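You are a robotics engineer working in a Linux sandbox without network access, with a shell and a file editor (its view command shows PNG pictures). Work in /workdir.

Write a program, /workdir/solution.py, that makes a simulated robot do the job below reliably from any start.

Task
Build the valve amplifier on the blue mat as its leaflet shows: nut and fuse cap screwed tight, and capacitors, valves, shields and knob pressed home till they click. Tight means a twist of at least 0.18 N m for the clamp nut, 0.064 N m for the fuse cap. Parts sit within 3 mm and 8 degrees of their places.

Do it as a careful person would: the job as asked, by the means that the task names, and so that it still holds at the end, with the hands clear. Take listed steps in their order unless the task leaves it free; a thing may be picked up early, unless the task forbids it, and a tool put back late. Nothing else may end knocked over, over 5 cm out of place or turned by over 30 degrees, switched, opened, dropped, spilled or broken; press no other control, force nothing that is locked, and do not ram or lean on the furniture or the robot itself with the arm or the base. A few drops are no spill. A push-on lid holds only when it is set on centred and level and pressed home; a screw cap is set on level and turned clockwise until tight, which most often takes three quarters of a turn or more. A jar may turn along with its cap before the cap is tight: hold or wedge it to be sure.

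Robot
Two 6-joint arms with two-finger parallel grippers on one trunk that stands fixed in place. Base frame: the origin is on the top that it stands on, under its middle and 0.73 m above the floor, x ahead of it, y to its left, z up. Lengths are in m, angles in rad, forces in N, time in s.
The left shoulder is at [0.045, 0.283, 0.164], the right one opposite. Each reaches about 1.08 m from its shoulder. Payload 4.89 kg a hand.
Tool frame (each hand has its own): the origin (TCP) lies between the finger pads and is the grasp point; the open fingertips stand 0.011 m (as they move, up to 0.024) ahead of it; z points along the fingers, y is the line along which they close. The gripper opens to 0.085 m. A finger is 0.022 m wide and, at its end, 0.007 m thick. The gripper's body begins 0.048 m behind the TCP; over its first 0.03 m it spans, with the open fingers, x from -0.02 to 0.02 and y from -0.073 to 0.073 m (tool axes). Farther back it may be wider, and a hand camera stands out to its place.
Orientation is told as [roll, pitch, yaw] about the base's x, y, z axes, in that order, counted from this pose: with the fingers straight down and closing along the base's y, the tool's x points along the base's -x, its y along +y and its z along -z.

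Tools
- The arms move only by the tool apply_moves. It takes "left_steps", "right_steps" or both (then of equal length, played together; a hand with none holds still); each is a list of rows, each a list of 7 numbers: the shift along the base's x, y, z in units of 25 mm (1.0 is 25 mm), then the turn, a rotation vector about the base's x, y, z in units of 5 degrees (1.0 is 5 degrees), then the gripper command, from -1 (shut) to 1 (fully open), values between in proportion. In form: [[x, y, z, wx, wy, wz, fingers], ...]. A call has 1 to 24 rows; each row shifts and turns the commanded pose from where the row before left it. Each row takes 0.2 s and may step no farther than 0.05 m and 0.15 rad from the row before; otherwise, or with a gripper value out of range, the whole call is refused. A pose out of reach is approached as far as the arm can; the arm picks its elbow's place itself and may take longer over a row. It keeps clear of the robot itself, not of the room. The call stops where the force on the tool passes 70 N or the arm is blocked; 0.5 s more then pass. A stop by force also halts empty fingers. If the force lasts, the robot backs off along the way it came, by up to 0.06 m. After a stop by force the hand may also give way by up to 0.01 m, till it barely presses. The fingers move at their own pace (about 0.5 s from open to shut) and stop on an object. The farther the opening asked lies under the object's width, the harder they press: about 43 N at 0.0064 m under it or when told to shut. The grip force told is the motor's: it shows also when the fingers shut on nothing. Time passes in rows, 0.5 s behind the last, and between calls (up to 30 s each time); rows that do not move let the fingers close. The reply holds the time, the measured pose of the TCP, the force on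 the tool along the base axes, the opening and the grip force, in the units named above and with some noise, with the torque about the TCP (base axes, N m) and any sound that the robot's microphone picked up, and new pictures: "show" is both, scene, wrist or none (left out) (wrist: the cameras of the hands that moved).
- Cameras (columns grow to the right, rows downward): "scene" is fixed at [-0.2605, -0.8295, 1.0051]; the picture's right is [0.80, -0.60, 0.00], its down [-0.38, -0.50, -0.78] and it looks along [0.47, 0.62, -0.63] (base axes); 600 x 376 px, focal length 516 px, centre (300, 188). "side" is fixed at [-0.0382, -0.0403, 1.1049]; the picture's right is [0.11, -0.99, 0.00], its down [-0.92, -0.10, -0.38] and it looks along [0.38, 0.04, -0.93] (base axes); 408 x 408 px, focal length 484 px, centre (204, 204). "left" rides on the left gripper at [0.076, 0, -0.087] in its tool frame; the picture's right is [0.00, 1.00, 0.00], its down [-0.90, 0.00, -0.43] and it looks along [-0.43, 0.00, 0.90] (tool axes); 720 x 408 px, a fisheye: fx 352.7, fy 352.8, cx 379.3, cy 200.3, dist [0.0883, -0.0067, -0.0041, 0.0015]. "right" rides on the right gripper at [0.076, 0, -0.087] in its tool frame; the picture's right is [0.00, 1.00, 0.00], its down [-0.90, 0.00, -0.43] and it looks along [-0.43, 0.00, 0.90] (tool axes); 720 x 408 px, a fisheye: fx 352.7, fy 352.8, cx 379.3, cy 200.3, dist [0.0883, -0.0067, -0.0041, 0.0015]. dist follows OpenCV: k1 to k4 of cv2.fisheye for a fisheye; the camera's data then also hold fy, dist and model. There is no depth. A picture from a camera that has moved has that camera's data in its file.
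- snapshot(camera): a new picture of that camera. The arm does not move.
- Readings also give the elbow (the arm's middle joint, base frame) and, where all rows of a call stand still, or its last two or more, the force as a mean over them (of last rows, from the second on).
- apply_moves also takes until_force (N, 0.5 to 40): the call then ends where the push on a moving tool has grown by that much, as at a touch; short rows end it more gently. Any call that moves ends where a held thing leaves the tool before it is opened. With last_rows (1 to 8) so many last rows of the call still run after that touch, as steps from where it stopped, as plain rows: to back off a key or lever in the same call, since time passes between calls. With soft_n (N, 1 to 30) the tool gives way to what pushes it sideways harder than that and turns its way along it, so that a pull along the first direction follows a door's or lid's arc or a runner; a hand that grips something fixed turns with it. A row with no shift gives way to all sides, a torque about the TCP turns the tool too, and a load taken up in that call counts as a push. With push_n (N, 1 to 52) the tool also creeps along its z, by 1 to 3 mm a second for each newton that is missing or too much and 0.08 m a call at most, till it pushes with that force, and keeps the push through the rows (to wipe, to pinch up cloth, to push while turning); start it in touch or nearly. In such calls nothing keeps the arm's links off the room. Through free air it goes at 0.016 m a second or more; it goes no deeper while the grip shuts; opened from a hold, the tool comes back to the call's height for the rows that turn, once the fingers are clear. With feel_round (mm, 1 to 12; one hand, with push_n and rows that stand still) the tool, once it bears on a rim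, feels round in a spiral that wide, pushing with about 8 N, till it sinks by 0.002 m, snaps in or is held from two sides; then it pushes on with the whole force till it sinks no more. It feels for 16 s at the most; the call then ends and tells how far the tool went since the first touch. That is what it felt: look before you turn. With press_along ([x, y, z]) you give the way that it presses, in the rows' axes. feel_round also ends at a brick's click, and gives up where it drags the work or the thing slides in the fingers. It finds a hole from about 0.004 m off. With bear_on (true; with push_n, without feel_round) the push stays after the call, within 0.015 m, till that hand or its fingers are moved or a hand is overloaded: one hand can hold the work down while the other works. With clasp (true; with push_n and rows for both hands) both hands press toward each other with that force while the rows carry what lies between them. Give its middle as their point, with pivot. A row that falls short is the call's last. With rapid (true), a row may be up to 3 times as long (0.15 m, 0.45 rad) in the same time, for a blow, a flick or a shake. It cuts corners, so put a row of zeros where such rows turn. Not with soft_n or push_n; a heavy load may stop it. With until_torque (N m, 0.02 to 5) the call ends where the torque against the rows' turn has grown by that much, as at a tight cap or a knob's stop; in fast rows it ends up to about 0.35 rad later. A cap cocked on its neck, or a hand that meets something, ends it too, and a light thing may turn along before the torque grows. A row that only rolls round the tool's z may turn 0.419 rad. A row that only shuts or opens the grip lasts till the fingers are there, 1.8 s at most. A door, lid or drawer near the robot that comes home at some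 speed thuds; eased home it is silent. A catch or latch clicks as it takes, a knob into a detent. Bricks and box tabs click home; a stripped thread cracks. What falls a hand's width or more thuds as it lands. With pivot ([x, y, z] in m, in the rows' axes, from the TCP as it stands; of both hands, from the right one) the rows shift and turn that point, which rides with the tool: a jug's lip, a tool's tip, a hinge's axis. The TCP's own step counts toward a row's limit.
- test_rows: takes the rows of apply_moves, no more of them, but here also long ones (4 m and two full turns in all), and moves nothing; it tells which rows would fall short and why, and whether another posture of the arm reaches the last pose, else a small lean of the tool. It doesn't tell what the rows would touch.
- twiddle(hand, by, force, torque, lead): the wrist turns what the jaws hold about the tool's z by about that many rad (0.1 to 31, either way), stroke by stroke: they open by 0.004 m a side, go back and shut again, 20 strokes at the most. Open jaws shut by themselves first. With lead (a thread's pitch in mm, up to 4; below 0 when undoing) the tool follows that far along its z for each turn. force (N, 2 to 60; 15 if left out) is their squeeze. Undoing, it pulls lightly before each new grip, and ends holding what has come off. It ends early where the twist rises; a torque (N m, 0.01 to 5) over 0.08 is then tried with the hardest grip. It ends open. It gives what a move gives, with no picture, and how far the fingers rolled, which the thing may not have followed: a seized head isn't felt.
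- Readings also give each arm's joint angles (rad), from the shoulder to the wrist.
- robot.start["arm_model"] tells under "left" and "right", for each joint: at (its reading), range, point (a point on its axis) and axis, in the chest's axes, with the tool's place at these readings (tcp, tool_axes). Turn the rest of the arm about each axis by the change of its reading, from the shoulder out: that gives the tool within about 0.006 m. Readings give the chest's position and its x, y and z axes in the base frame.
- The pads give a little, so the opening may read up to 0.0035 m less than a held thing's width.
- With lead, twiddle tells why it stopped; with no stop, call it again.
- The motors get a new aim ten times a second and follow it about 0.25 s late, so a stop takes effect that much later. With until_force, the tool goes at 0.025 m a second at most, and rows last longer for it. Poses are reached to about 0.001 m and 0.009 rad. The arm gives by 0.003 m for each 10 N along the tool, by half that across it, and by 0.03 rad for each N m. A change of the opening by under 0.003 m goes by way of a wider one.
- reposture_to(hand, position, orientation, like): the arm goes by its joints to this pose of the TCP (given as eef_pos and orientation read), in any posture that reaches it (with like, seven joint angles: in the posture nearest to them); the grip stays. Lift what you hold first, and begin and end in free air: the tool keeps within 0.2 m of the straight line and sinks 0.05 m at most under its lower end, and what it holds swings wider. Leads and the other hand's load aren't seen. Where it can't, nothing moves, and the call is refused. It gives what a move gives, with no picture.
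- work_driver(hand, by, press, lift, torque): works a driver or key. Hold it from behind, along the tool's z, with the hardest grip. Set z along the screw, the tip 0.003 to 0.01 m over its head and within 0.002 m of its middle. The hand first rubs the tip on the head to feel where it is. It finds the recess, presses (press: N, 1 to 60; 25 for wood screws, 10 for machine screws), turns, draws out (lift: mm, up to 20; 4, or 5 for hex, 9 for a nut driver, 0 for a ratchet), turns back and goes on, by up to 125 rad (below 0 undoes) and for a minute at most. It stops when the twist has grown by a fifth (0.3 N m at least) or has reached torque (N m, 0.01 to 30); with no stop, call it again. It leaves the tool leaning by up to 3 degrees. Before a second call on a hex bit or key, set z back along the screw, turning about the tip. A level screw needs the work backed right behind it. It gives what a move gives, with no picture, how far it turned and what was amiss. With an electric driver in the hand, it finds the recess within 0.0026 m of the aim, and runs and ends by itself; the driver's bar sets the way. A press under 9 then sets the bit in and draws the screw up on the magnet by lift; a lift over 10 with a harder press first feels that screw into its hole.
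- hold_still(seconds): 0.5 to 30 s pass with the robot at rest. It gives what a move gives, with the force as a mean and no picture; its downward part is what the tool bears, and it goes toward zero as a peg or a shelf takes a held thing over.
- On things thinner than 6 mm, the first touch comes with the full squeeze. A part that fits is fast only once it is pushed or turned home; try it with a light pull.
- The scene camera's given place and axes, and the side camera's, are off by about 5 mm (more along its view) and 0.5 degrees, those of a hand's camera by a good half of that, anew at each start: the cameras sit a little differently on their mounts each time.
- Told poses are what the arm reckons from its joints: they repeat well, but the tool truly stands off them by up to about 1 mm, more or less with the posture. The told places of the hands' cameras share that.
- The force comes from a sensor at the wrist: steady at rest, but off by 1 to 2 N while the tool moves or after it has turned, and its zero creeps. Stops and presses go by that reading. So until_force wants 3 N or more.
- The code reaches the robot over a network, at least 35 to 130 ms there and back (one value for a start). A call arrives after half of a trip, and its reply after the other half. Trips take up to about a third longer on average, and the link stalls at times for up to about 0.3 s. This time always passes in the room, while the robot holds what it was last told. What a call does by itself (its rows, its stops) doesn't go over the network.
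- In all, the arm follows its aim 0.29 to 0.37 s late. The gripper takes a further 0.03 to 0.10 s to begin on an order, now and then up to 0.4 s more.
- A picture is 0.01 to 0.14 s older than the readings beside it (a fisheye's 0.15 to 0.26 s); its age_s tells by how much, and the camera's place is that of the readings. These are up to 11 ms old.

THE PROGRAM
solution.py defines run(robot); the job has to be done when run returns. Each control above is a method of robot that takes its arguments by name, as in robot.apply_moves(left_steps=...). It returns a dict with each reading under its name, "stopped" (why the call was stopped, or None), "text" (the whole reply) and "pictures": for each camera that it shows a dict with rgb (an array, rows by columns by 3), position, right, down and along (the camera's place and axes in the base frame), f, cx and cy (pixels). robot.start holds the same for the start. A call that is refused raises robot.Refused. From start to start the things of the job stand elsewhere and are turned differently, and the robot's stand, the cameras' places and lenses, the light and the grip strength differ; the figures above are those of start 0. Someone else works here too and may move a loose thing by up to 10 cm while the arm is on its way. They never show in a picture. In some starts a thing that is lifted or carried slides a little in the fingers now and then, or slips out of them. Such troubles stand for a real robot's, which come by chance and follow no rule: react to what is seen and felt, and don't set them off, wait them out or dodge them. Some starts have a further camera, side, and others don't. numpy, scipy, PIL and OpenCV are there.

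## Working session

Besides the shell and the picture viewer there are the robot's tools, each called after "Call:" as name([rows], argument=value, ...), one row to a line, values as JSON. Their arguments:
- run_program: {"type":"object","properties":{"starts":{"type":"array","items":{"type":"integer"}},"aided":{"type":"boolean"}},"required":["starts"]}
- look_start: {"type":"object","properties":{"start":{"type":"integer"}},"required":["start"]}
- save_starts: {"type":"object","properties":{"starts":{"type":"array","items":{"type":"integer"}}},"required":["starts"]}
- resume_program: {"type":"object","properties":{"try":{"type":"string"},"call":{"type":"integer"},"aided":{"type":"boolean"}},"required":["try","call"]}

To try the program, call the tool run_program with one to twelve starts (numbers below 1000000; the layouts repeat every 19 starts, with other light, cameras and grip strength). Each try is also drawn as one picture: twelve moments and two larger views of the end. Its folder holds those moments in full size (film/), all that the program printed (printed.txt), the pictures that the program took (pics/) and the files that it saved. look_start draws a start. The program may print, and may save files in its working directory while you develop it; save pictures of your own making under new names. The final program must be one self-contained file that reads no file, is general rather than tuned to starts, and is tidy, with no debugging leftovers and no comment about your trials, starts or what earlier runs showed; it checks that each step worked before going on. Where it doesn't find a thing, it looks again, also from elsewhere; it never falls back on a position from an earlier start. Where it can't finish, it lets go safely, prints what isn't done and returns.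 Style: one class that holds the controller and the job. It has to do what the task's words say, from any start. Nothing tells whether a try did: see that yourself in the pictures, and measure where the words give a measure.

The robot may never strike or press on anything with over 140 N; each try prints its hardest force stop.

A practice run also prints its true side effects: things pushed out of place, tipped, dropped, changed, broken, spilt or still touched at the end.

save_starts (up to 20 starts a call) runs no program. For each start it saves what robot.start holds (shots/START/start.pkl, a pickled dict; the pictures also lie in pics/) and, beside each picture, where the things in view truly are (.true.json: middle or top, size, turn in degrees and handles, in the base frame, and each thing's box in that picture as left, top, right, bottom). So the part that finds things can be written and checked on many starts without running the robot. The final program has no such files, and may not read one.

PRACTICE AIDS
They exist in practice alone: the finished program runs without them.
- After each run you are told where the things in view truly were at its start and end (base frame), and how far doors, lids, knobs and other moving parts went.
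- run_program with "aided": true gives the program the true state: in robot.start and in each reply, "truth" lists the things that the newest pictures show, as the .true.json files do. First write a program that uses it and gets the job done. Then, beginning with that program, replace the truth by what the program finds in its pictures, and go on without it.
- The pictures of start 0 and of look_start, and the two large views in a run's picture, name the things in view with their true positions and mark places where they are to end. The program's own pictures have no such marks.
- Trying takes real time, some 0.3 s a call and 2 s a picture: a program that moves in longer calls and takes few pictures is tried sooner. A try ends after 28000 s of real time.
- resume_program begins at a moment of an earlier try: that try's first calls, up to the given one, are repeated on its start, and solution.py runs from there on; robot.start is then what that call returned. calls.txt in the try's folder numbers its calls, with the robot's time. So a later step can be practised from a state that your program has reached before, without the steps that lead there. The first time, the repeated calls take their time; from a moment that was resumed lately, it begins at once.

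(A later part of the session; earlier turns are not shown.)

```bash
cd /workdir; wc -l dev/src/*.py; ls runs | tail -5
```

```text
   39 dev/src/00_head.py
   94 dev/src/05_models.py
  196 dev/src/10_geom.py
  344 dev/src/20_vision.py
  294 dev/src/30_class.py
  334 dev/src/40_find.py
  195 dev/src/50_handle.py
  194 dev/src/60_job.py
 1690 total
020_start68
020_start72
020_start74
020_start75
021_start57
```

```bash
cd /workdir; cat dev/src/00_head.py dev/src/05_models.py dev/src/10_geom.py
```

```text
"""Builds the valve amplifier on the blue mat, in the order of its leaflet.

Lengths are in metres and angles in radians unless a table says otherwise.
A pose is [x, y, z, roll, pitch, yaw] of a tool, as the robot tells it.
"""
import copy
import itertools
from types import SimpleNamespace as Record

import cv2
import numpy as np
from scipy.spatial import KDTree
from scipy.spatial.transform import Rotation

MM = 0.001
UP = np.array([0.0, 0.0, 1.0])
HANDS = ("right", "left")
OTHER = {"right": "left", "left": "right"}
INWARD = {"right": 1.0, "left": -1.0}
FULL_OPENING = 0.085
PACKING = 256
LANDING_ERROR = np.array([0.0006] * 3 + [0.006] * 3)
SELF_MARGIN = 0.016
ARM_GIVE = 0.0003
SWINGS = (0.0, 0.5, 1.0)
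CAMERA_PLACE = np.array([0.076, 0.0, -0.087])
CAMERA_ALONG = np.array([-0.43, 0.0, 0.903])
MAST_FOOT = (np.zeros(3), UP, 0.049, 0.09)
MAST_PLATE = (np.array([-0.012, 0.0, 0.097]), np.eye(3), np.array([0.092, 0.025, 0.01]))
MAST_POLE = (np.array([0.0, 0.0, 0.1]), np.array([-0.2, 0.0, 0.9]), 0.02)

# The bench, measured from the middle of the blue mat.
MAT_HALF = np.array([0.16, 0.275])
MAT_TOP = 0.002
LEFT_WALL, FAR_WALL = 0.585, 0.37
BENCH_HALF = np.array([0.4, 0.56])
LEAFLET_FOOT, LEAFLET_SLOPE, LEAFLET_TOP = 0.167, 0.577, 0.27
LOOSE_TOP = 0.085

# Paints: mean and spread of warmth, of purple against green, and of lightness; all against the bench's.
PAINTS = {
    "mat": ((-0.35, -0.02, -0.3), (0.11, 0.15, 0.7)),
    "wood": ((0.25, 0.1, -0.45), (0.09, 0.15, 0.6)),
    "white": ((0.01, -0.01, 0.5), (0.06, 0.06, 0.3)),
    "copper": ((0.52, 0.1, -1.05), (0.26, 0.2, 0.5)),
    "orange": ((0.52, 0.03, -0.6), (0.26, 0.24, 0.55)),
    "red": ((0.22, 0.68, -1.0), (0.22, 0.2, 0.5)),
    "brass": ((0.15, -0.37, -0.8), (0.25, 0.13, 0.7)),
    "cream": ((0.08, -0.09, -0.3), (0.11, 0.08, 0.55)),
    "brown": ((0.0, 0.15, -1.3), (0.2, 0.1, 0.5)),
    "black": ((-0.1, 0.03, -1.5), (0.15, 0.08, 0.4)),
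    "grey": ((-0.04, 0.02, -0.7), (0.06, 0.06, 0.35)),
    "steel": ((-0.05, 0.03, -0.3), (0.07, 0.06, 0.7)),
}

# Round things as stacks of tubes: outer radius, inner radius, from, to (all in mm), paint.
# Glass hides nothing; an inner radius below zero makes a dome.
SHAPES = {
    "transformer": [(28, 8.3, 3.5, 24.5, "copper"), (24.5, 11, 24.5, 28, "copper")],
    "dish": [(23, 20.5, 0, 9, "steel"), (20.5, 3.3, 0, 3, "steel")],
    "nut": [(7, 3, 0, 8.3, "black"), (13.5, 3, 8.3, 20, "black")],
    "fuse": [(3.1, 0, 0, 6, "steel"), (3, 0, 6, 26, "glass"), (3.1, 0, 26, 32, "steel")],
    "fuse cap": [(10.4, 7, 0, 12, "orange"), (10.4, 0, 12, 25, "orange")],
    "capacitor": [(12.4, 0, 0, 30, "red"), (12.4, 0, 30, 33, "steel"), (12.4, 10, 33, 42, "red"),
                  (10, 0, 33, 42, "steel")],
    "small valve": [(10.3, 0, 5.5, 9.5, "black"), (10.2, 0, 9.5, 42, "glass"), (9, 0, 14, 15, "steel"),
                    (5.5, 0, 15, 36, "grey"), (10, -1, 42, 51, "steel")],
    "shield": [(13.9, 11.5, 0, 44, "brass")],
    "large valve": [(14.4, 0, 6, 23.5, "brown"), (14.2, 0, 23.5, 63, "glass"), (12.8, 0, 28, 29, "steel"),
                    (7.8, 0, 29, 58, "grey"), (14, -1, 63, 74, "steel")],
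    "knob": [(14, 3.2, 0, 12, "cream"), (14, 0, 12, 17, "cream")],
    "post": [(7.6, 0, 0, 18, "black"), (3, 0, 18, 41.5, "steel")],
    "fuse holder": [(6.6, 3.7, 0, 17.3, "black")],
    "clip": [(15.7, 12.8, 0, 10, "steel")],
    "small socket": [(11.2, 6.8, 0, 7, "cream")],
    "large socket": [(16.2, 10.2, 0, 7, "cream")],
    "shaft": [(5, 0, 0, 3.5, "steel"), (3, 0, 3.5, 14.5, "steel")],
}
EITHER_WAY_UP = ("transformer", "fuse", "shield")

# The chassis in its own frame, whose origin lies under its middle. Fixtures are in mm from the plate's middle.
CHASSIS_HALF = np.array([0.141, 0.066])
PLATE_HALF = np.array([0.1288, 0.064])
PLATE_TOP, CHEEK_TOP = 0.045, 0.046
FIXTURES = [("post", 12, 30, 0), ("fuse holder", 100, 35, 0), ("clip", -110, 38, 0), ("clip", -62, 38, 0),
            ("small socket", -50, -33, 0), ("small socket", 50, -33, 0),
            ("large socket", -106, -33, 0), ("large socket", 106, -33, 0), ("shaft", 0, -40, 0)]

# The rack in its own frame. Its holes are place and radius in mm; the fuse comes in the first.
RACK_HALF = np.array([0.1415, 0.02])
RACK_TOP, RACK_FLOOR = 0.011, 0.004
RACK_HOLES = [(-119.6, 3.7), (-64.6, 7.2), (-9.5, 7.2), (50.7, 10.6), (116.3, 10.6)]

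# The leaflet's steps. Each names a part, its fixture and how it is fastened, and tells in mm how high
# the part's foot is over the plate where it meets a rim and where it is home.
STEPS = [("transformer", "post", "rest", 18, 0),
         ("dish", "post", "rest", 42, 28),
         ("nut", "post", "screw", 42, 31),
         ("fuse", "fuse holder", "rest", 17, 0),
         ("fuse cap", "fuse holder", "screw", 17, 10.3),
         ("capacitor", "clip", "click", 10, 0),
         ("small valve", "small socket", "click", 7, 0),
         ("shield", "small socket", "click", 7, 0),
         ("large valve", "large socket", "click", 7, 0),
         ("knob", "shaft", "click", 15, 3)]

# The twist that is applied, in N m, is about half as much again as counts as tight.
THREADS = {"nut": Record(length=0.006, twist=0.27), "fuse cap": Record(length=0.003, twist=0.1)}
THREAD_PITCH = 0.001
STROKE_ROLL = 1.6

# Heights in mm at which parts may be gripped; the first is the one for fitting them.
GRIP_HEIGHTS = {"transformer": (11, 17), "dish": (6, 8), "nut": (12.5, 16), "fuse": (25, 16), "fuse cap": (15, 19),
                "capacitor": (23, 33), "small valve": (24, 36), "shield": (25, 35), "large valve": (40, 55, 16),
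                "knob": (8, 12)}

# Likely errors of place and turn before a fit.
CAMERA_LEEWAY = np.array([0.002, 0.002, 0.003, 0.004, 0.004, 0.004, 0.5, 0.5, 0.001, 0.001])
SWAY_LEEWAY = np.array([0.0005, 0.0005, 0.0005, 0.002, 0.002, 0.002])
FLAT_LEEWAY = np.array([0.01, 0.01, 1e-5, 1e-5, 1e-5, 0.05])
TIPPED_LEEWAY = np.array([0.01, 0.01, 0.001, 0.02, 0.02, 0.05])
NEAR_LEEWAY = np.array([0.003, 0.003, 1e-5, 1e-5, 1e-5, 0.005])

# Scores from which a thing counts as seen anywhere, where it is looked for, and where it was before.
SURE, LIKELY, FAINT = 0.4, 0.28, 0.17

# Degrees from the upright at which loose parts are looked for.
TILTS = (0, 40, 90, 180)

# What the hands look at to survey the bench: x and y from the mat's middle, and the yaw.
SURVEY = {"left": [(-0.03, 0.33, -1.6), (-0.05, 0.12, -1.6), (-0.05, -0.1, -1.6), (0.06, 0.1, 0.0), (0.0, 0.32, 1.1)],
          "right": [(0.06, -0.15, 0.0), (-0.05, -0.29, 1.6), (-0.07, -0.06, 1.6), (-0.07, 0.2, 1.6),
                    (-0.24, 0.12, 2.7), (-0.24, -0.15, 3.6)]}

def unit(v):
    return v / (np.linalg.norm(v, axis=-1, keepdims=True) + 1e-12)


def wrap(angle):
    return (angle + np.pi) % (2 * np.pi) - np.pi


def heading(angle):
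    """The level unit vector at this angle."""
    return np.stack([np.cos(angle), np.sin(angle), np.zeros_like(angle)], -1)


def yawed(angle):
    return Rotation.from_rotvec(angle * UP).as_matrix()


def tool_axes(pose):
    """The tool's axes as the columns of a matrix, for one pose or a list of them."""
    return Rotation.from_euler("xyz", np.asarray(pose)[..., 3:]).as_matrix() * [-1.0, 1.0, -1.0]


def pose_of(place, axes):
    angles = (np.arctan2(axes[..., 2, 1], -axes[..., 2, 2]), np.arcsin(np.clip(axes[..., 2, 0], -1, 1)),
              np.arctan2(-axes[..., 1, 0], -axes[..., 0, 0]))
    return np.concatenate([place, np.stack(angles, -1)], -1)


def pose_with(point, place, yaw, pitch=0.0):
    """The pose that brings a point of the tool frame to a place in the base frame."""
    pose = np.array([0.0, 0.0, 0.0, 0.0, pitch, yaw])
    pose[:3] = place - tool_axes(pose) @ point
    return pose


def is_endwise(hold):
    return abs(hold.axis[1]) > 0.7


def width_of(hold):
    """How wide a part is between the fingers."""
    return hold.kind.height if is_endwise(hold) else 2 * hold.kind.radius


def cross_axis(hold):
    """The axis of the tool that is sure to run across a part held so."""
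    return np.eye(3)[0 if is_endwise(hold) else 1]


def pose_holding(hold, target, across):
    """The pose that brings a held part to a target's pose, with the tool's cross axis near each way given."""
    frames = []
    for along, second in ((target.axis, across), (hold.axis, cross_axis(hold))):
        third = unit(np.cross(along, second))
        frames.append(np.stack([along + 0 * third, np.cross(third, along), third], -1))
    axes = frames[0] @ frames[1].T
    return pose_of(target.foot - axes @ hold.foot, axes)


def shifted(pose, by):
    return np.concatenate([pose[:3] + by, pose[3:]])


def turned(pose, angle):
    return np.append(pose[:5], pose[5] + angle)


def rolled(pose, angles):
    """A pose turned by each of these angles about the tool's own axis, anticlockwise as seen from behind."""
    return np.array([pose_of(pose[:3], tool_axes(pose) @ yawed(-angle)) for angle in angles])


def between(start, goal, step=0.04, turn=0.14):
    """Poses in even steps from start to goal, both included."""
    way = goal - start
    count = max(np.linalg.norm(way[:3]) / step, (np.hypot(way[4], way[5]) + abs(way[3])) / turn, 1)
    return np.linspace(start, goal, int(np.ceil(count)) + 1)


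def fingertip(opening):
    """How far the fingertips stand ahead of the TCP: they swing on an arc."""
    return np.sqrt(0.0571 ** 2 - (opening / 2 - 0.0049) ** 2) - 0.0328


def hand_spheres(opening):
    """The hand as spheres [x, y, z, radius] in the tool frame."""
    half, tip = opening / 2 / MM, fingertip(opening) / MM
    knuckle, crank = np.array([half + 22, tip - 50]), np.array([57, -58 - 0.5 * half])
    spheres = [(0, 0, -64, 18), (55, 0, -112, 11), (-42, 0, -92, 17), (-42, 0, -108, 17),
               (0, 0, -122, 42), (0, 0, -160, 42)]
    for side in (-1, 1):
        for x, back in itertools.product((-11, -4, 4, 11), (0, 7, 17, 27, 37)):
            spheres += [(x, side * (half + out), tip - back, 0) for out in (0, 13 if back else 7)]
        for x in (-7, 7):
            spheres.append((x, side * (half + 11), tip - 48, 11))
            spheres += [(x, side * y, z, 12) for y, z in np.linspace(knuckle, crank, 4)]
        spheres += [(0, side * 24, -76, 19), (84, side * 8, -96, 19)]
    return np.array(spheres) * MM


def all_round(axis, count):
    """Unit vectors in even steps round an axis; the first is level."""
    return Rotation.from_rotvec(np.arange(count)[:, None] * 2 * np.pi / count * axis).apply(
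        heading(np.arctan2(axis[1], axis[0]) + np.pi / 2))


def part_spheres(part):
    """Points on a part's mantle, as spheres without radius."""
    ring = all_round(part.axis, 8) * part.kind.radius
    points = part.foot + np.linspace(0, part.kind.height, 5)[:, None, None] * part.axis + ring
    return np.pad(points.reshape(-1, 3), ((0, 0), (0, 1)))


def placed(poses, spheres):
    """The middles of spheres of the tool frame in the base frame, for each pose."""
    return poses[:, None, :3] + spheres[:, :3] @ tool_axes(poses).swapaxes(1, 2)


def lowest(poses, spheres):
    return (placed(poses, spheres)[..., 2] - spheres[:, 3]).min(1)


def box_gap(points, middle, axes, half):
    """Signed distance of points from a box."""
    q = np.abs((points - middle) @ axes) - half
    return np.linalg.norm(np.maximum(q, 0), axis=-1) + np.minimum(q.max(-1), 0)


def cylinder_gap(points, foot, axis, radius, length):
    """Signed distance of points from a cylinder with flat ends."""
    d = points - foot
    along = d @ axis
    out = np.sqrt(np.maximum((d * d).sum(-1) - along ** 2, 0)) - radius
    beyond = np.abs(along - length / 2) - length / 2
    return np.hypot(np.maximum(out, 0), np.maximum(beyond, 0)) + np.minimum(np.maximum(out, beyond), 0)


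def capsule_gap(points, a, b, radius):
    """Signed distance of points from a capsule; a and b broadcast against the points."""
    way, d = b - a, points - a
    share = np.clip((d * way).sum(-1) / (way * way).sum(-1), 0, 1)
    return np.linalg.norm(d - share[..., None] * way, axis=-1) - radius


def mast_gap(points):
    """Distance from the mast between the arms: its foot, its plate and its pole."""
    return np.minimum.reduce([cylinder_gap(points, *MAST_FOOT), box_gap(points, *MAST_PLATE),
                              capsule_gap(points, *MAST_POLE)])


def slab(thing, half, height):
    """The box (middle, axes, half size) of a flat thing that stands on its foot."""
    return thing.foot + height / 2 * thing.axes[:, 2], thing.axes, np.append(half, height / 2)


def lens_radius(angle, k):
    a2 = angle * angle
    return angle * (1 + a2 * (k[0] + a2 * (k[1] + a2 * (k[2] + a2 * k[3]))))


def project(view, points):
    """Pixels of points of the base frame in a hand camera's picture."""
    q = (points - view.place) @ view.axes
    off = np.hypot(q[..., 0], q[..., 1]) + 1e-9
    scale = lens_radius(np.minimum(np.arctan2(off, q[..., 2]), 1.5), view.dist) / off
    return q[..., :2] * scale[..., None] * view.focal + view.centre


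def rays(view, pixels):
    """Unit directions in the base frame along which these pixels look."""
    m = (pixels - view.centre) / view.focal
    angles = np.linspace(0, 1.5, 300)
    angle = np.interp(np.linalg.norm(m, axis=-1), lens_radius(angles, view.dist), angles)[..., None]
    return np.concatenate([unit(m) * np.sin(angle), np.cos(angle)], -1) @ view.axes.T


def packed(image):
    """An image in whole numbers, to save memory."""
    return np.clip(image * PACKING, -32000, 32000).astype(np.int16)


def sample(image, pixels):
    """Interpolated values of an image at an array of pixels; zero outside it."""
    flat = pixels.reshape(-1, 2).astype(np.float32)
    width = min(max(len(flat), 1), 2048)
    grid = np.zeros((len(flat) // width + 1, width, 2), np.float32)
    grid.reshape(-1, 2)[:len(flat)] = flat
    values = cv2.remap(image, grid, None, cv2.INTER_LINEAR) / np.float32(PACKING if image.dtype == np.int16 else 1)
    return values.reshape((-1,) + image.shape[2:])[:len(flat)].reshape(pixels.shape[:-1] + image.shape[2:])


def level_grid(low, high, cell, z):
    x, y = np.meshgrid(np.arange(low[0], high[0], cell), np.arange(low[1], high[1], cell), indexing="ij")
    return np.stack([x, y, np.full_like(x, z)], -1)
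```

```bash
cd /workdir; cat dev/src/20_vision.py
```

```text
def round_kind(name):
    """A round thing's size, and the points by which it is known in a picture.

    Points are [toward the camera, sideways, along the axis]. For each slant of
    the line of sight, a table tells which of them the thing itself hides.
    """
    tubes = SHAPES[name]

    def paint_at(points):
        out, z = np.hypot(points[..., 0], points[..., 1]), points[..., 2]
        found = np.full(z.shape, -1)
        for outer, inner, low, high, paint in tubes:
            bulge = np.sqrt(np.clip(1 - ((z - low) / (high - low)) ** 2, 0, 1)) if inner < 0 else 1
            if paint != "glass":
                found[(out < outer * bulge) & (out >= inner) & (z >= low) & (z < high)] = list(PAINTS).index(paint)
        return found

    def seen(points):
        slants = np.linspace(0, np.pi, 37)
        sight = np.stack([np.sin(slants), 0 * slants, np.cos(slants)], -1)
        line = np.arange(0.8, 60, 0.8)[:, None, None, None] * sight[:, None] + np.array(points)
        return (paint_at(line) >= 0).sum(0) < 1

    edges, spots, domes = [], [], []
    rings = {(r, z) for outer, inner, low, high, paint in tubes if inner >= 0 and paint != "glass"
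             for r in (outer, inner) for z in (low, high) if r > 0}
    for r, z in sorted(rings):
        a, b, c, d = paint_at(np.array([[r + dr, 0, z + dz] for dr in (-0.2, 0.2) for dz in (-0.2, 0.2)]))
        if (a, b) != (c, d) and (a, c) != (b, d):
            count = 2 * int(np.clip(r, 5, 14))
            for out in heading((np.arange(count) + 0.5) * 2 * np.pi / count):
                edges.append((r * out + z * UP, np.cross(UP, out) * 2 * np.pi * r / count))
    for outer, inner, low, high, paint in tubes:
        if inner < 0:
            domes.append((outer * MM, low * MM, (high - low) * MM))
            spots.append((0, 0, high - 0.2))
            continue
        count = int(np.ceil((high - low) / 4.5))
        for z in low + (np.arange(count) + 0.5) * (high - low) / count:
            faint = 0.4 if paint == "glass" else 1.0
            edges += [((0, side * outer, z), faint * (high - low) / count * UP) for side in (-1, 1)]
        if paint != "glass":
            count = round((high - low) / 9)
            spots += [(outer - 0.2) * heading(angle) + (low + (k + 0.5) * (high - low) / count) * UP
                      for k in range(count) for angle in (-0.7, 0.0, 0.7)]
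            if outer - inner > 3:
                spots += [(outer + inner) / 2 * heading(k * np.pi / 2) + z * UP
                          for k in range(4) for z in (low + 0.2, high - 0.2)]
    points, tangents = np.array(edges, float).swapaxes(0, 1)
    spots = np.array(spots)
    paints = np.array(list(PAINTS.values()))[paint_at(spots)]
    return Record(name=name, radius=max(t[0] for t in tubes) * MM, height=max(t[3] for t in tubes) * MM,
                  points=points * MM, tangents=tangents * MM, points_seen=seen(points), domes=domes,
                  spots=spots * MM, spots_seen=seen(spots), paint=(paints[:, 0], paints[:, 1]))


KINDS = {name: round_kind(name) for name in SHAPES}


def facing(kind, feet, axes, camera):
    """Frames (as rows) of round things, turned toward the camera, and the slant of its line of sight."""
    sight = unit(camera - feet - kind.height / 2 * axes)
    sideways = unit(np.cross(axes, sight + 1e-7))
    slant = np.arccos(np.clip((sight * axes).sum(-1), -1, 1))
    return np.stack([np.cross(sideways, axes), sideways, axes], -2), slant


def slant_row(slant):
    return np.rint(slant * 36 / np.pi).astype(int)


def round_outline(kind, feet, axes, camera, stride=1):
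    """Edge points and their tangents, for a list of poses. Tangents of hidden points are zero."""
    frames, slant = facing(kind, feet, axes, camera)
    tangents = kind.tangents[::stride] * kind.points_seen[slant_row(slant), ::stride, None]
    points = np.broadcast_to(kind.points[::stride], tangents.shape)
    for radius, low, rise in kind.domes:
        angle = np.linspace(-1.4, 1.4, 9)[::min(stride, 4), None]
        far = unit(np.stack([-np.cos(slant) / rise, 0 * slant, np.sin(slant) / radius], -1))[:, None]
        sideways, scale = np.array([0.0, 1.0, 0.0]), np.array([radius, radius, rise])
        points = np.concatenate([points, (np.cos(angle) * far + np.sin(angle) * sideways) * scale + low * UP], 1)
        tangents = np.concatenate([tangents, (np.cos(angle) * sideways - np.sin(angle) * far) * scale * 0.35], 1)
    return feet[:, None] + points @ frames, tangents @ frames


def rectangle_outline(low, high, z, step=0.006):
    """Edge points and tangents of a level rectangle."""
    corners = np.array([[*low, z], [high[0], low[1], z], [*high, z], [low[0], high[1], z], [*low, z]])
    knots = np.concatenate([np.linspace(a, b, int(np.linalg.norm(b - a) / step) + 1, endpoint=False)
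                            for a, b in zip(corners, corners[1:])] + [corners[:1]])
    return (knots[1:] + knots[:-1]) / 2, np.diff(knots, axis=0)


def circle_outline(middle, radius):
    out = heading(np.arange(16) * np.pi / 8)
    return middle + radius * out, np.cross(UP, out) * radius * np.pi / 8


def mounted(chassis, fixture):
    """A fixture, or a part that is home, as it stands on the chassis."""
    foot = chassis.foot + chassis.axes @ (np.multiply(fixture[1:], MM) + PLATE_TOP * UP)
    return Record(kind=KINDS[fixture[0]], foot=foot, axis=chassis.axes[:, 2])


def uncovered(fixtures):
    """Those fixtures on which nothing wider has been put since."""
    return [one for k, one in enumerate(fixtures) if not any(
        later[1:3] == one[1:3] and KINDS[later[0]].radius > KINDS[one[0]].radius for later in fixtures[k + 1:])]


def outline(thing, camera):
    """Edge points and tangents of a round part, or of a flat thing with its fixtures."""
    if hasattr(thing, "kind"):
        points, tangents = round_outline(thing.kind, thing.foot[None], thing.axis[None], camera)
        return points[0], tangents[0]
    pieces = [(thing.foot + points @ thing.axes.T, tangents @ thing.axes.T) for points, tangents in thing.edges]
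    pieces += [outline(mounted(thing, fixture), camera) for fixture in uncovered(thing.fixtures)]
    return tuple(np.concatenate(column) for column in zip(*pieces))


def moved(thing, shift, turn=np.eye(3)):
    """A copy of a thing, turned about its foot and shifted."""
    other = copy.copy(thing)
    other.foot = thing.foot + shift
    if hasattr(thing, "kind"):
        other.axis = turn @ thing.axis
    else:
        other.axes = turn @ thing.axes
    return other


def box_range(origin, ways, middle, axes, half):
    """How far rays run before they meet a box."""
    start, way = (origin - middle) @ axes, ways @ axes + 1e-9
    entry = ((-np.sign(way) * half - start) / way).max(-1)
    leave = ((np.sign(way) * half - start) / way).min(-1)
    return np.where((entry < leave) & (entry > 0), entry, 9.0)


def cylinder_range(origin, ways, foot, axis, radius, length):
    """How far rays run before they meet a cylinder."""
    start = origin - foot
    height, climb = start @ axis, ways @ axis + 1e-9
    spread, nearing = 1 + 1e-6 - climb ** 2, climb * height - ways @ start
    root = np.sqrt(np.maximum(nearing ** 2 - spread * (start @ start - height ** 2 - radius ** 2), 0))
    entry = np.maximum((nearing - root) / spread, (length * (climb < 0) - height) / climb)
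    leave = np.minimum((nearing + root) / spread, (length * (climb > 0) - height) / climb)
    return np.where((entry < leave) & (entry > 0), entry, 9.0)


def develop(view):
    """Adds to a view its colours, its gradients and how strongly and which way its edges run."""
    smooth = cv2.GaussianBlur(view.rgb.astype(np.float32), None, 0.9)
    red, green, blue = np.moveaxis(np.log(smooth + 6), -1, 0)
    view.tint = packed(np.stack([(red - blue) / 2, red + blue - 2 * green, np.log(smooth.mean(-1) + 6)], -1))
    channels = smooth @ np.float32([[0.33, 0.35, 0.2], [0.34, -0.35, 0.2], [0.33, 0.0, -0.4]])
    dx, dy = (cv2.Scharr(channels, -1, *order) / 32 for order in ((1, 0), (0, 1)))
    strength = np.sqrt((dx * dx + dy * dy).sum(-1))
    noise = np.percentile(strength, 35) + 0.004 * np.median(smooth)
    view.dx, view.dy = packed(dx / noise), packed(dy / noise)
    twice = np.stack([(dx * dx - dy * dy).sum(-1), 2 * (dx * dy).sum(-1)], -1)
    sharp = twice / (strength ** 2 + (2.5 * noise) ** 2)[..., None]
    scale = float(view.focal[0] * MM / np.clip(view.place[2], 0.15, 0.45))
    view.sharp, view.broad = packed(sharp), packed(cv2.GaussianBlur(sharp, None, 1.4 * scale))
    around = cv2.GaussianBlur(np.dstack([sharp, np.linalg.norm(sharp, axis=-1)]), None, 10 * scale)
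    view.busy = packed(around[..., 2] - np.linalg.norm(around[..., :2], axis=-1))


def likeness(view, pixels, paint):
    """From 0 to 1, how much these pixels look like a paint."""
    mean, spread = paint
    return 1 / (1 + 0.12 * (((sample(view.tint, pixels) - view.white - mean) / spread) ** 2).sum(-1)) ** 3


def in_sight(view, points):
    """Pixels of points, and whether the picture shows them."""
    pixels = project(view, points)
    inside = ((pixels > 3) & (pixels < np.array(view.rgb.shape[1::-1]) - 4)).all(-1)
    return pixels, inside & (np.linalg.norm(points - view.place, axis=-1) < sample(view.depth, pixels / 4) + 0.004)


def traced(view, points, tangents):
    """An outline in a picture: its pixels, its normals, and the length in sight that each point stands for."""
    pixels, shown = in_sight(view, points)
    run = (project(view, points + 0.1 * tangents) - pixels) * 10
    return pixels, unit(run)[..., ::-1] * [1, -1], np.linalg.norm(run, axis=-1) * shown


def edge_support(field, pixels, normals):
    """From -1 to 1, how well the picture's edges run along an outline at each of its points."""
    values, (nx, ny) = sample(field, pixels), np.moveaxis(normals, -1, 0)
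    return values[..., 0] * (nx * nx - ny * ny) + values[..., 1] * 2 * nx * ny


def edge_offsets(view, thing, reach):
    """Finds the picture's edges near a thing's outline, within about this many metres.

    Gives the outline's points, how many pixels each lies off its edge, how that changes
    as the point moves, and how much the match is worth.
    """
    points, tangents = outline(thing, view.place)
    pixels, normals, length = traced(view, points, tangents)
    points, pixels, normals, length = (a[length > 0.5] for a in (points, pixels, normals, length))
    slopes = np.stack([((project(view, points + 1e-4 * e) - pixels) * normals).sum(1) for e in np.eye(3)], 1) * 1e4
    span = np.maximum(reach * np.linalg.norm(slopes, axis=1), 2.0)[:, None]
    steps = np.linspace(-1.3, 1.3, 27) * span
    line = pixels[:, None] + steps[..., None] * normals[:, None]
    band = line + np.array([-2, 0, 2])[:, None, None, None] * (normals[:, None, ::-1] * [1, -1])
    across = sample(view.dx, band) * normals[:, :1, None] + sample(view.dy, band) * normals[:, 1:, None]
    response = np.linalg.norm(across.mean(0), axis=-1)
    before, at, after = response[:, :-2], response[:, 1:-1], response[:, 2:]
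    merit = ((at > before) & (at >= after)) * at ** 2 / (at ** 2 + 9) * np.exp(-(steps[:, 1:-1] / span) ** 2)
    best = np.arange(len(points)), (merit * np.sqrt(at)).argmax(1)
    fine = (after - before)[best] / (2 * (2 * at - before - after)[best] + 1e-6)
    offsets = steps[:, 1:-1][best] + np.clip(fine, -1, 1) * 0.1 * span[:, 0]
    return Record(points=points, pixels=pixels, normals=normals, offsets=offsets, slopes=slopes,
                  worth=merit[best] * np.minimum(length / 6, 1), span=span[:, 0])


def camera_slopes(view, match):
    """How matched points shift along their normals with each of the camera's errors."""
    from_centre = match.pixels - view.centre
    zoom = (from_centre * match.normals).sum(1)
    return np.column_stack([-match.slopes @ view.axes, -np.cross(match.points - view.place, match.slopes) @ view.axes,
                            match.normals, zoom, zoom * ((from_centre / view.focal) ** 2).sum(1)])


def outline_score(views, thing):
    """From 0 to 1, how much of a thing's outline the pictures bear out."""
    total = weight = 0.0
    for view in views:
        pixels, normals, length = traced(view, *outline(thing, view.place))
        total += (edge_support(view.sharp, pixels, normals) * length).sum()
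        weight += length.sum()
    return total / (weight + 30)


def evidence(views, thing):
    """The length in pixels of a thing's edges that the pictures show, less a share of those they do not."""
    outlines = [(view, *traced(view, *outline(thing, view.place))) for view in views]
    return sum(((edge_support(view.sharp, pixels, normals) - 0.2) * length).sum()
               for view, pixels, normals, length in outlines)


def upended(part):
    return Record(kind=part.kind, foot=part.foot + part.kind.height * part.axis, axis=-part.axis)


def resemblance(views, kind, feet, axes, field="sharp", stride=1):
    """From 0 to 1, how well the pictures bear out a part's outline and colours at each of its poses."""
    edge, edge_weight, colour, colour_weight = np.zeros((4, len(feet)))
    middles = feet + kind.height / 2 * axes
    for view in views:
        sight = middles - view.place
        distance = np.linalg.norm(sight, axis=1)
        near = np.flatnonzero((distance < 0.5) & (np.abs(project(view, middles) / view.centre - 1) < 1.1).all(1))
        pixels, normals, length = traced(view, *round_outline(kind, feet[near], axes[near], view.place, stride))
        edge[near] += (edge_support(getattr(view, field), pixels, normals) * length).sum(1) * stride
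        edge_weight[near] += length.sum(1) * stride
        frames, slant = facing(kind, feet[near], axes[near], view.place)
        pixels, shown = in_sight(view, feet[near, None] + kind.spots @ frames)
        weight = (shown & kind.spots_seen[slant_row(slant)]) / distance[near, None]
        colour[near] += (likeness(view, pixels, kind.paint) * weight).sum(1)
        colour_weight[near] += weight.sum(1)
    return edge / (edge_weight + 30 + 4 * len(views)) * np.sqrt(np.minimum((colour + 0.3) / (colour_weight + 1) / 0.45, 1))


def score_of(views, part):
    return resemblance(views, part.kind, part.foot[None], part.axis[None])[0]


def leaning(tilts, count=24):
    """Axes that lean from the upright by these angles in degrees, all round."""
    return np.array([np.sin(tilt) * heading(k * 2 * np.pi / count) + np.cos(tilt) * UP
                     for tilt in np.radians(tilts) for k in range(count if np.sin(tilt) > 0.01 else 1)])


def resting_foot(kind, places, axes):
    """Where the feet of parts are that rest with their middles over these places."""
    upright = np.abs(axes[..., 2:])
    height = upright * kind.height / 2 + np.sqrt(np.maximum(1 - upright ** 2, 0)) * kind.radius
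    return places + height * UP - kind.height / 2 * axes


def middle_of(part):
    return part.foot + part.kind.height / 2 * part.axis


def cylinder_of(part):
    return part.foot, part.axis, part.kind.radius, part.kind.height


def part_gap(points, part):
    return cylinder_gap(points, *cylinder_of(part))


def overlap(a, b):
    """Whether two parts would take up the same room."""
    return min(part_gap(np.vstack([part_spheres(one)[:, :3], middle_of(one)]), other).min()
               for one, other in ((a, b), (b, a))) < -0.003


def carried(hold, pose):
    """A part that is held so in the tool frame, as it stands in the base frame."""
    axes = tool_axes(pose)
    return Record(kind=hold.kind, foot=pose[:3] + axes @ hold.foot, axis=axes @ hold.axis)


def gripped(part, pose):
    """A part in the tool frame, as the fingers square and centre it."""
    axes = tool_axes(pose)
    axis = part.axis @ axes
    axis = unit(axis * ([0, 1, 0] if abs(axis[1]) > 0.7 else [1, 0, 1]))
    middle = (middle_of(part) - pose[:3]) @ axes * [1, 0, 1]
    return Record(kind=part.kind, foot=middle - part.kind.height / 2 * axis, axis=axis)


def side_hold(kind, slant=0.0, rank=0, aside=0.0, depth=3.0):
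    """A hold on a part's mantle, at a point of the pads that lies so many mm aside and behind their tips."""
    axis = np.array([np.sin(slant), 0.0, -np.cos(slant)])
    point = np.array([aside * MM, 0.0, fingertip(2 * kind.radius) - depth * MM])
    return Record(kind=kind, foot=point - GRIP_HEIGHTS[kind.name][rank] * MM * axis, axis=axis)


def detour_holds(part):
    """Other ways to hold a part, only to set it down elsewhere, with what each costs; the cheapest first."""
    kind, holds = part.kind, []
    spheres = hand_spheres(2 * kind.radius)
    pad_points = [(0, 3), (-7, 3), (7, 3), (-9.5, 1.5), (9.5, 1.5)]
    for slant, rank, (aside, depth) in itertools.product(
            np.radians(np.arange(-150, 151, 10)), range(len(GRIP_HEIGHTS[kind.name])), pad_points):
        lean = abs(abs(slant) - np.arccos(np.clip(part.axis[2], -1, 1)))
        if lean < 1.1:
            cost = 0.7 * slant ** 2 + 0.3 * lean ** 2 + 0.15 * rank + 0.004 * aside ** 2
            hold = side_hold(kind, slant, rank, aside, depth)
            over_ground = ((spheres[:, :3] - hold.foot) @ hold.axis - 1.2 * spheres[:, 3]).min()
            can_stand = over_ground > 0.001 and abs(slant) < 1.1
            holds.append((cost + 2.0 * (not can_stand), hold))
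    if abs(part.axis[2]) < 0.2:
        for axis in (np.eye(3)[1], -np.eye(3)[1]):
            middle = (fingertip(kind.height) - kind.radius / 2) * UP
            holds.append((4.0, Record(kind=kind, foot=middle - kind.height / 2 * axis, axis=axis)))
    return sorted(holds, key=lambda option: option[0])
```

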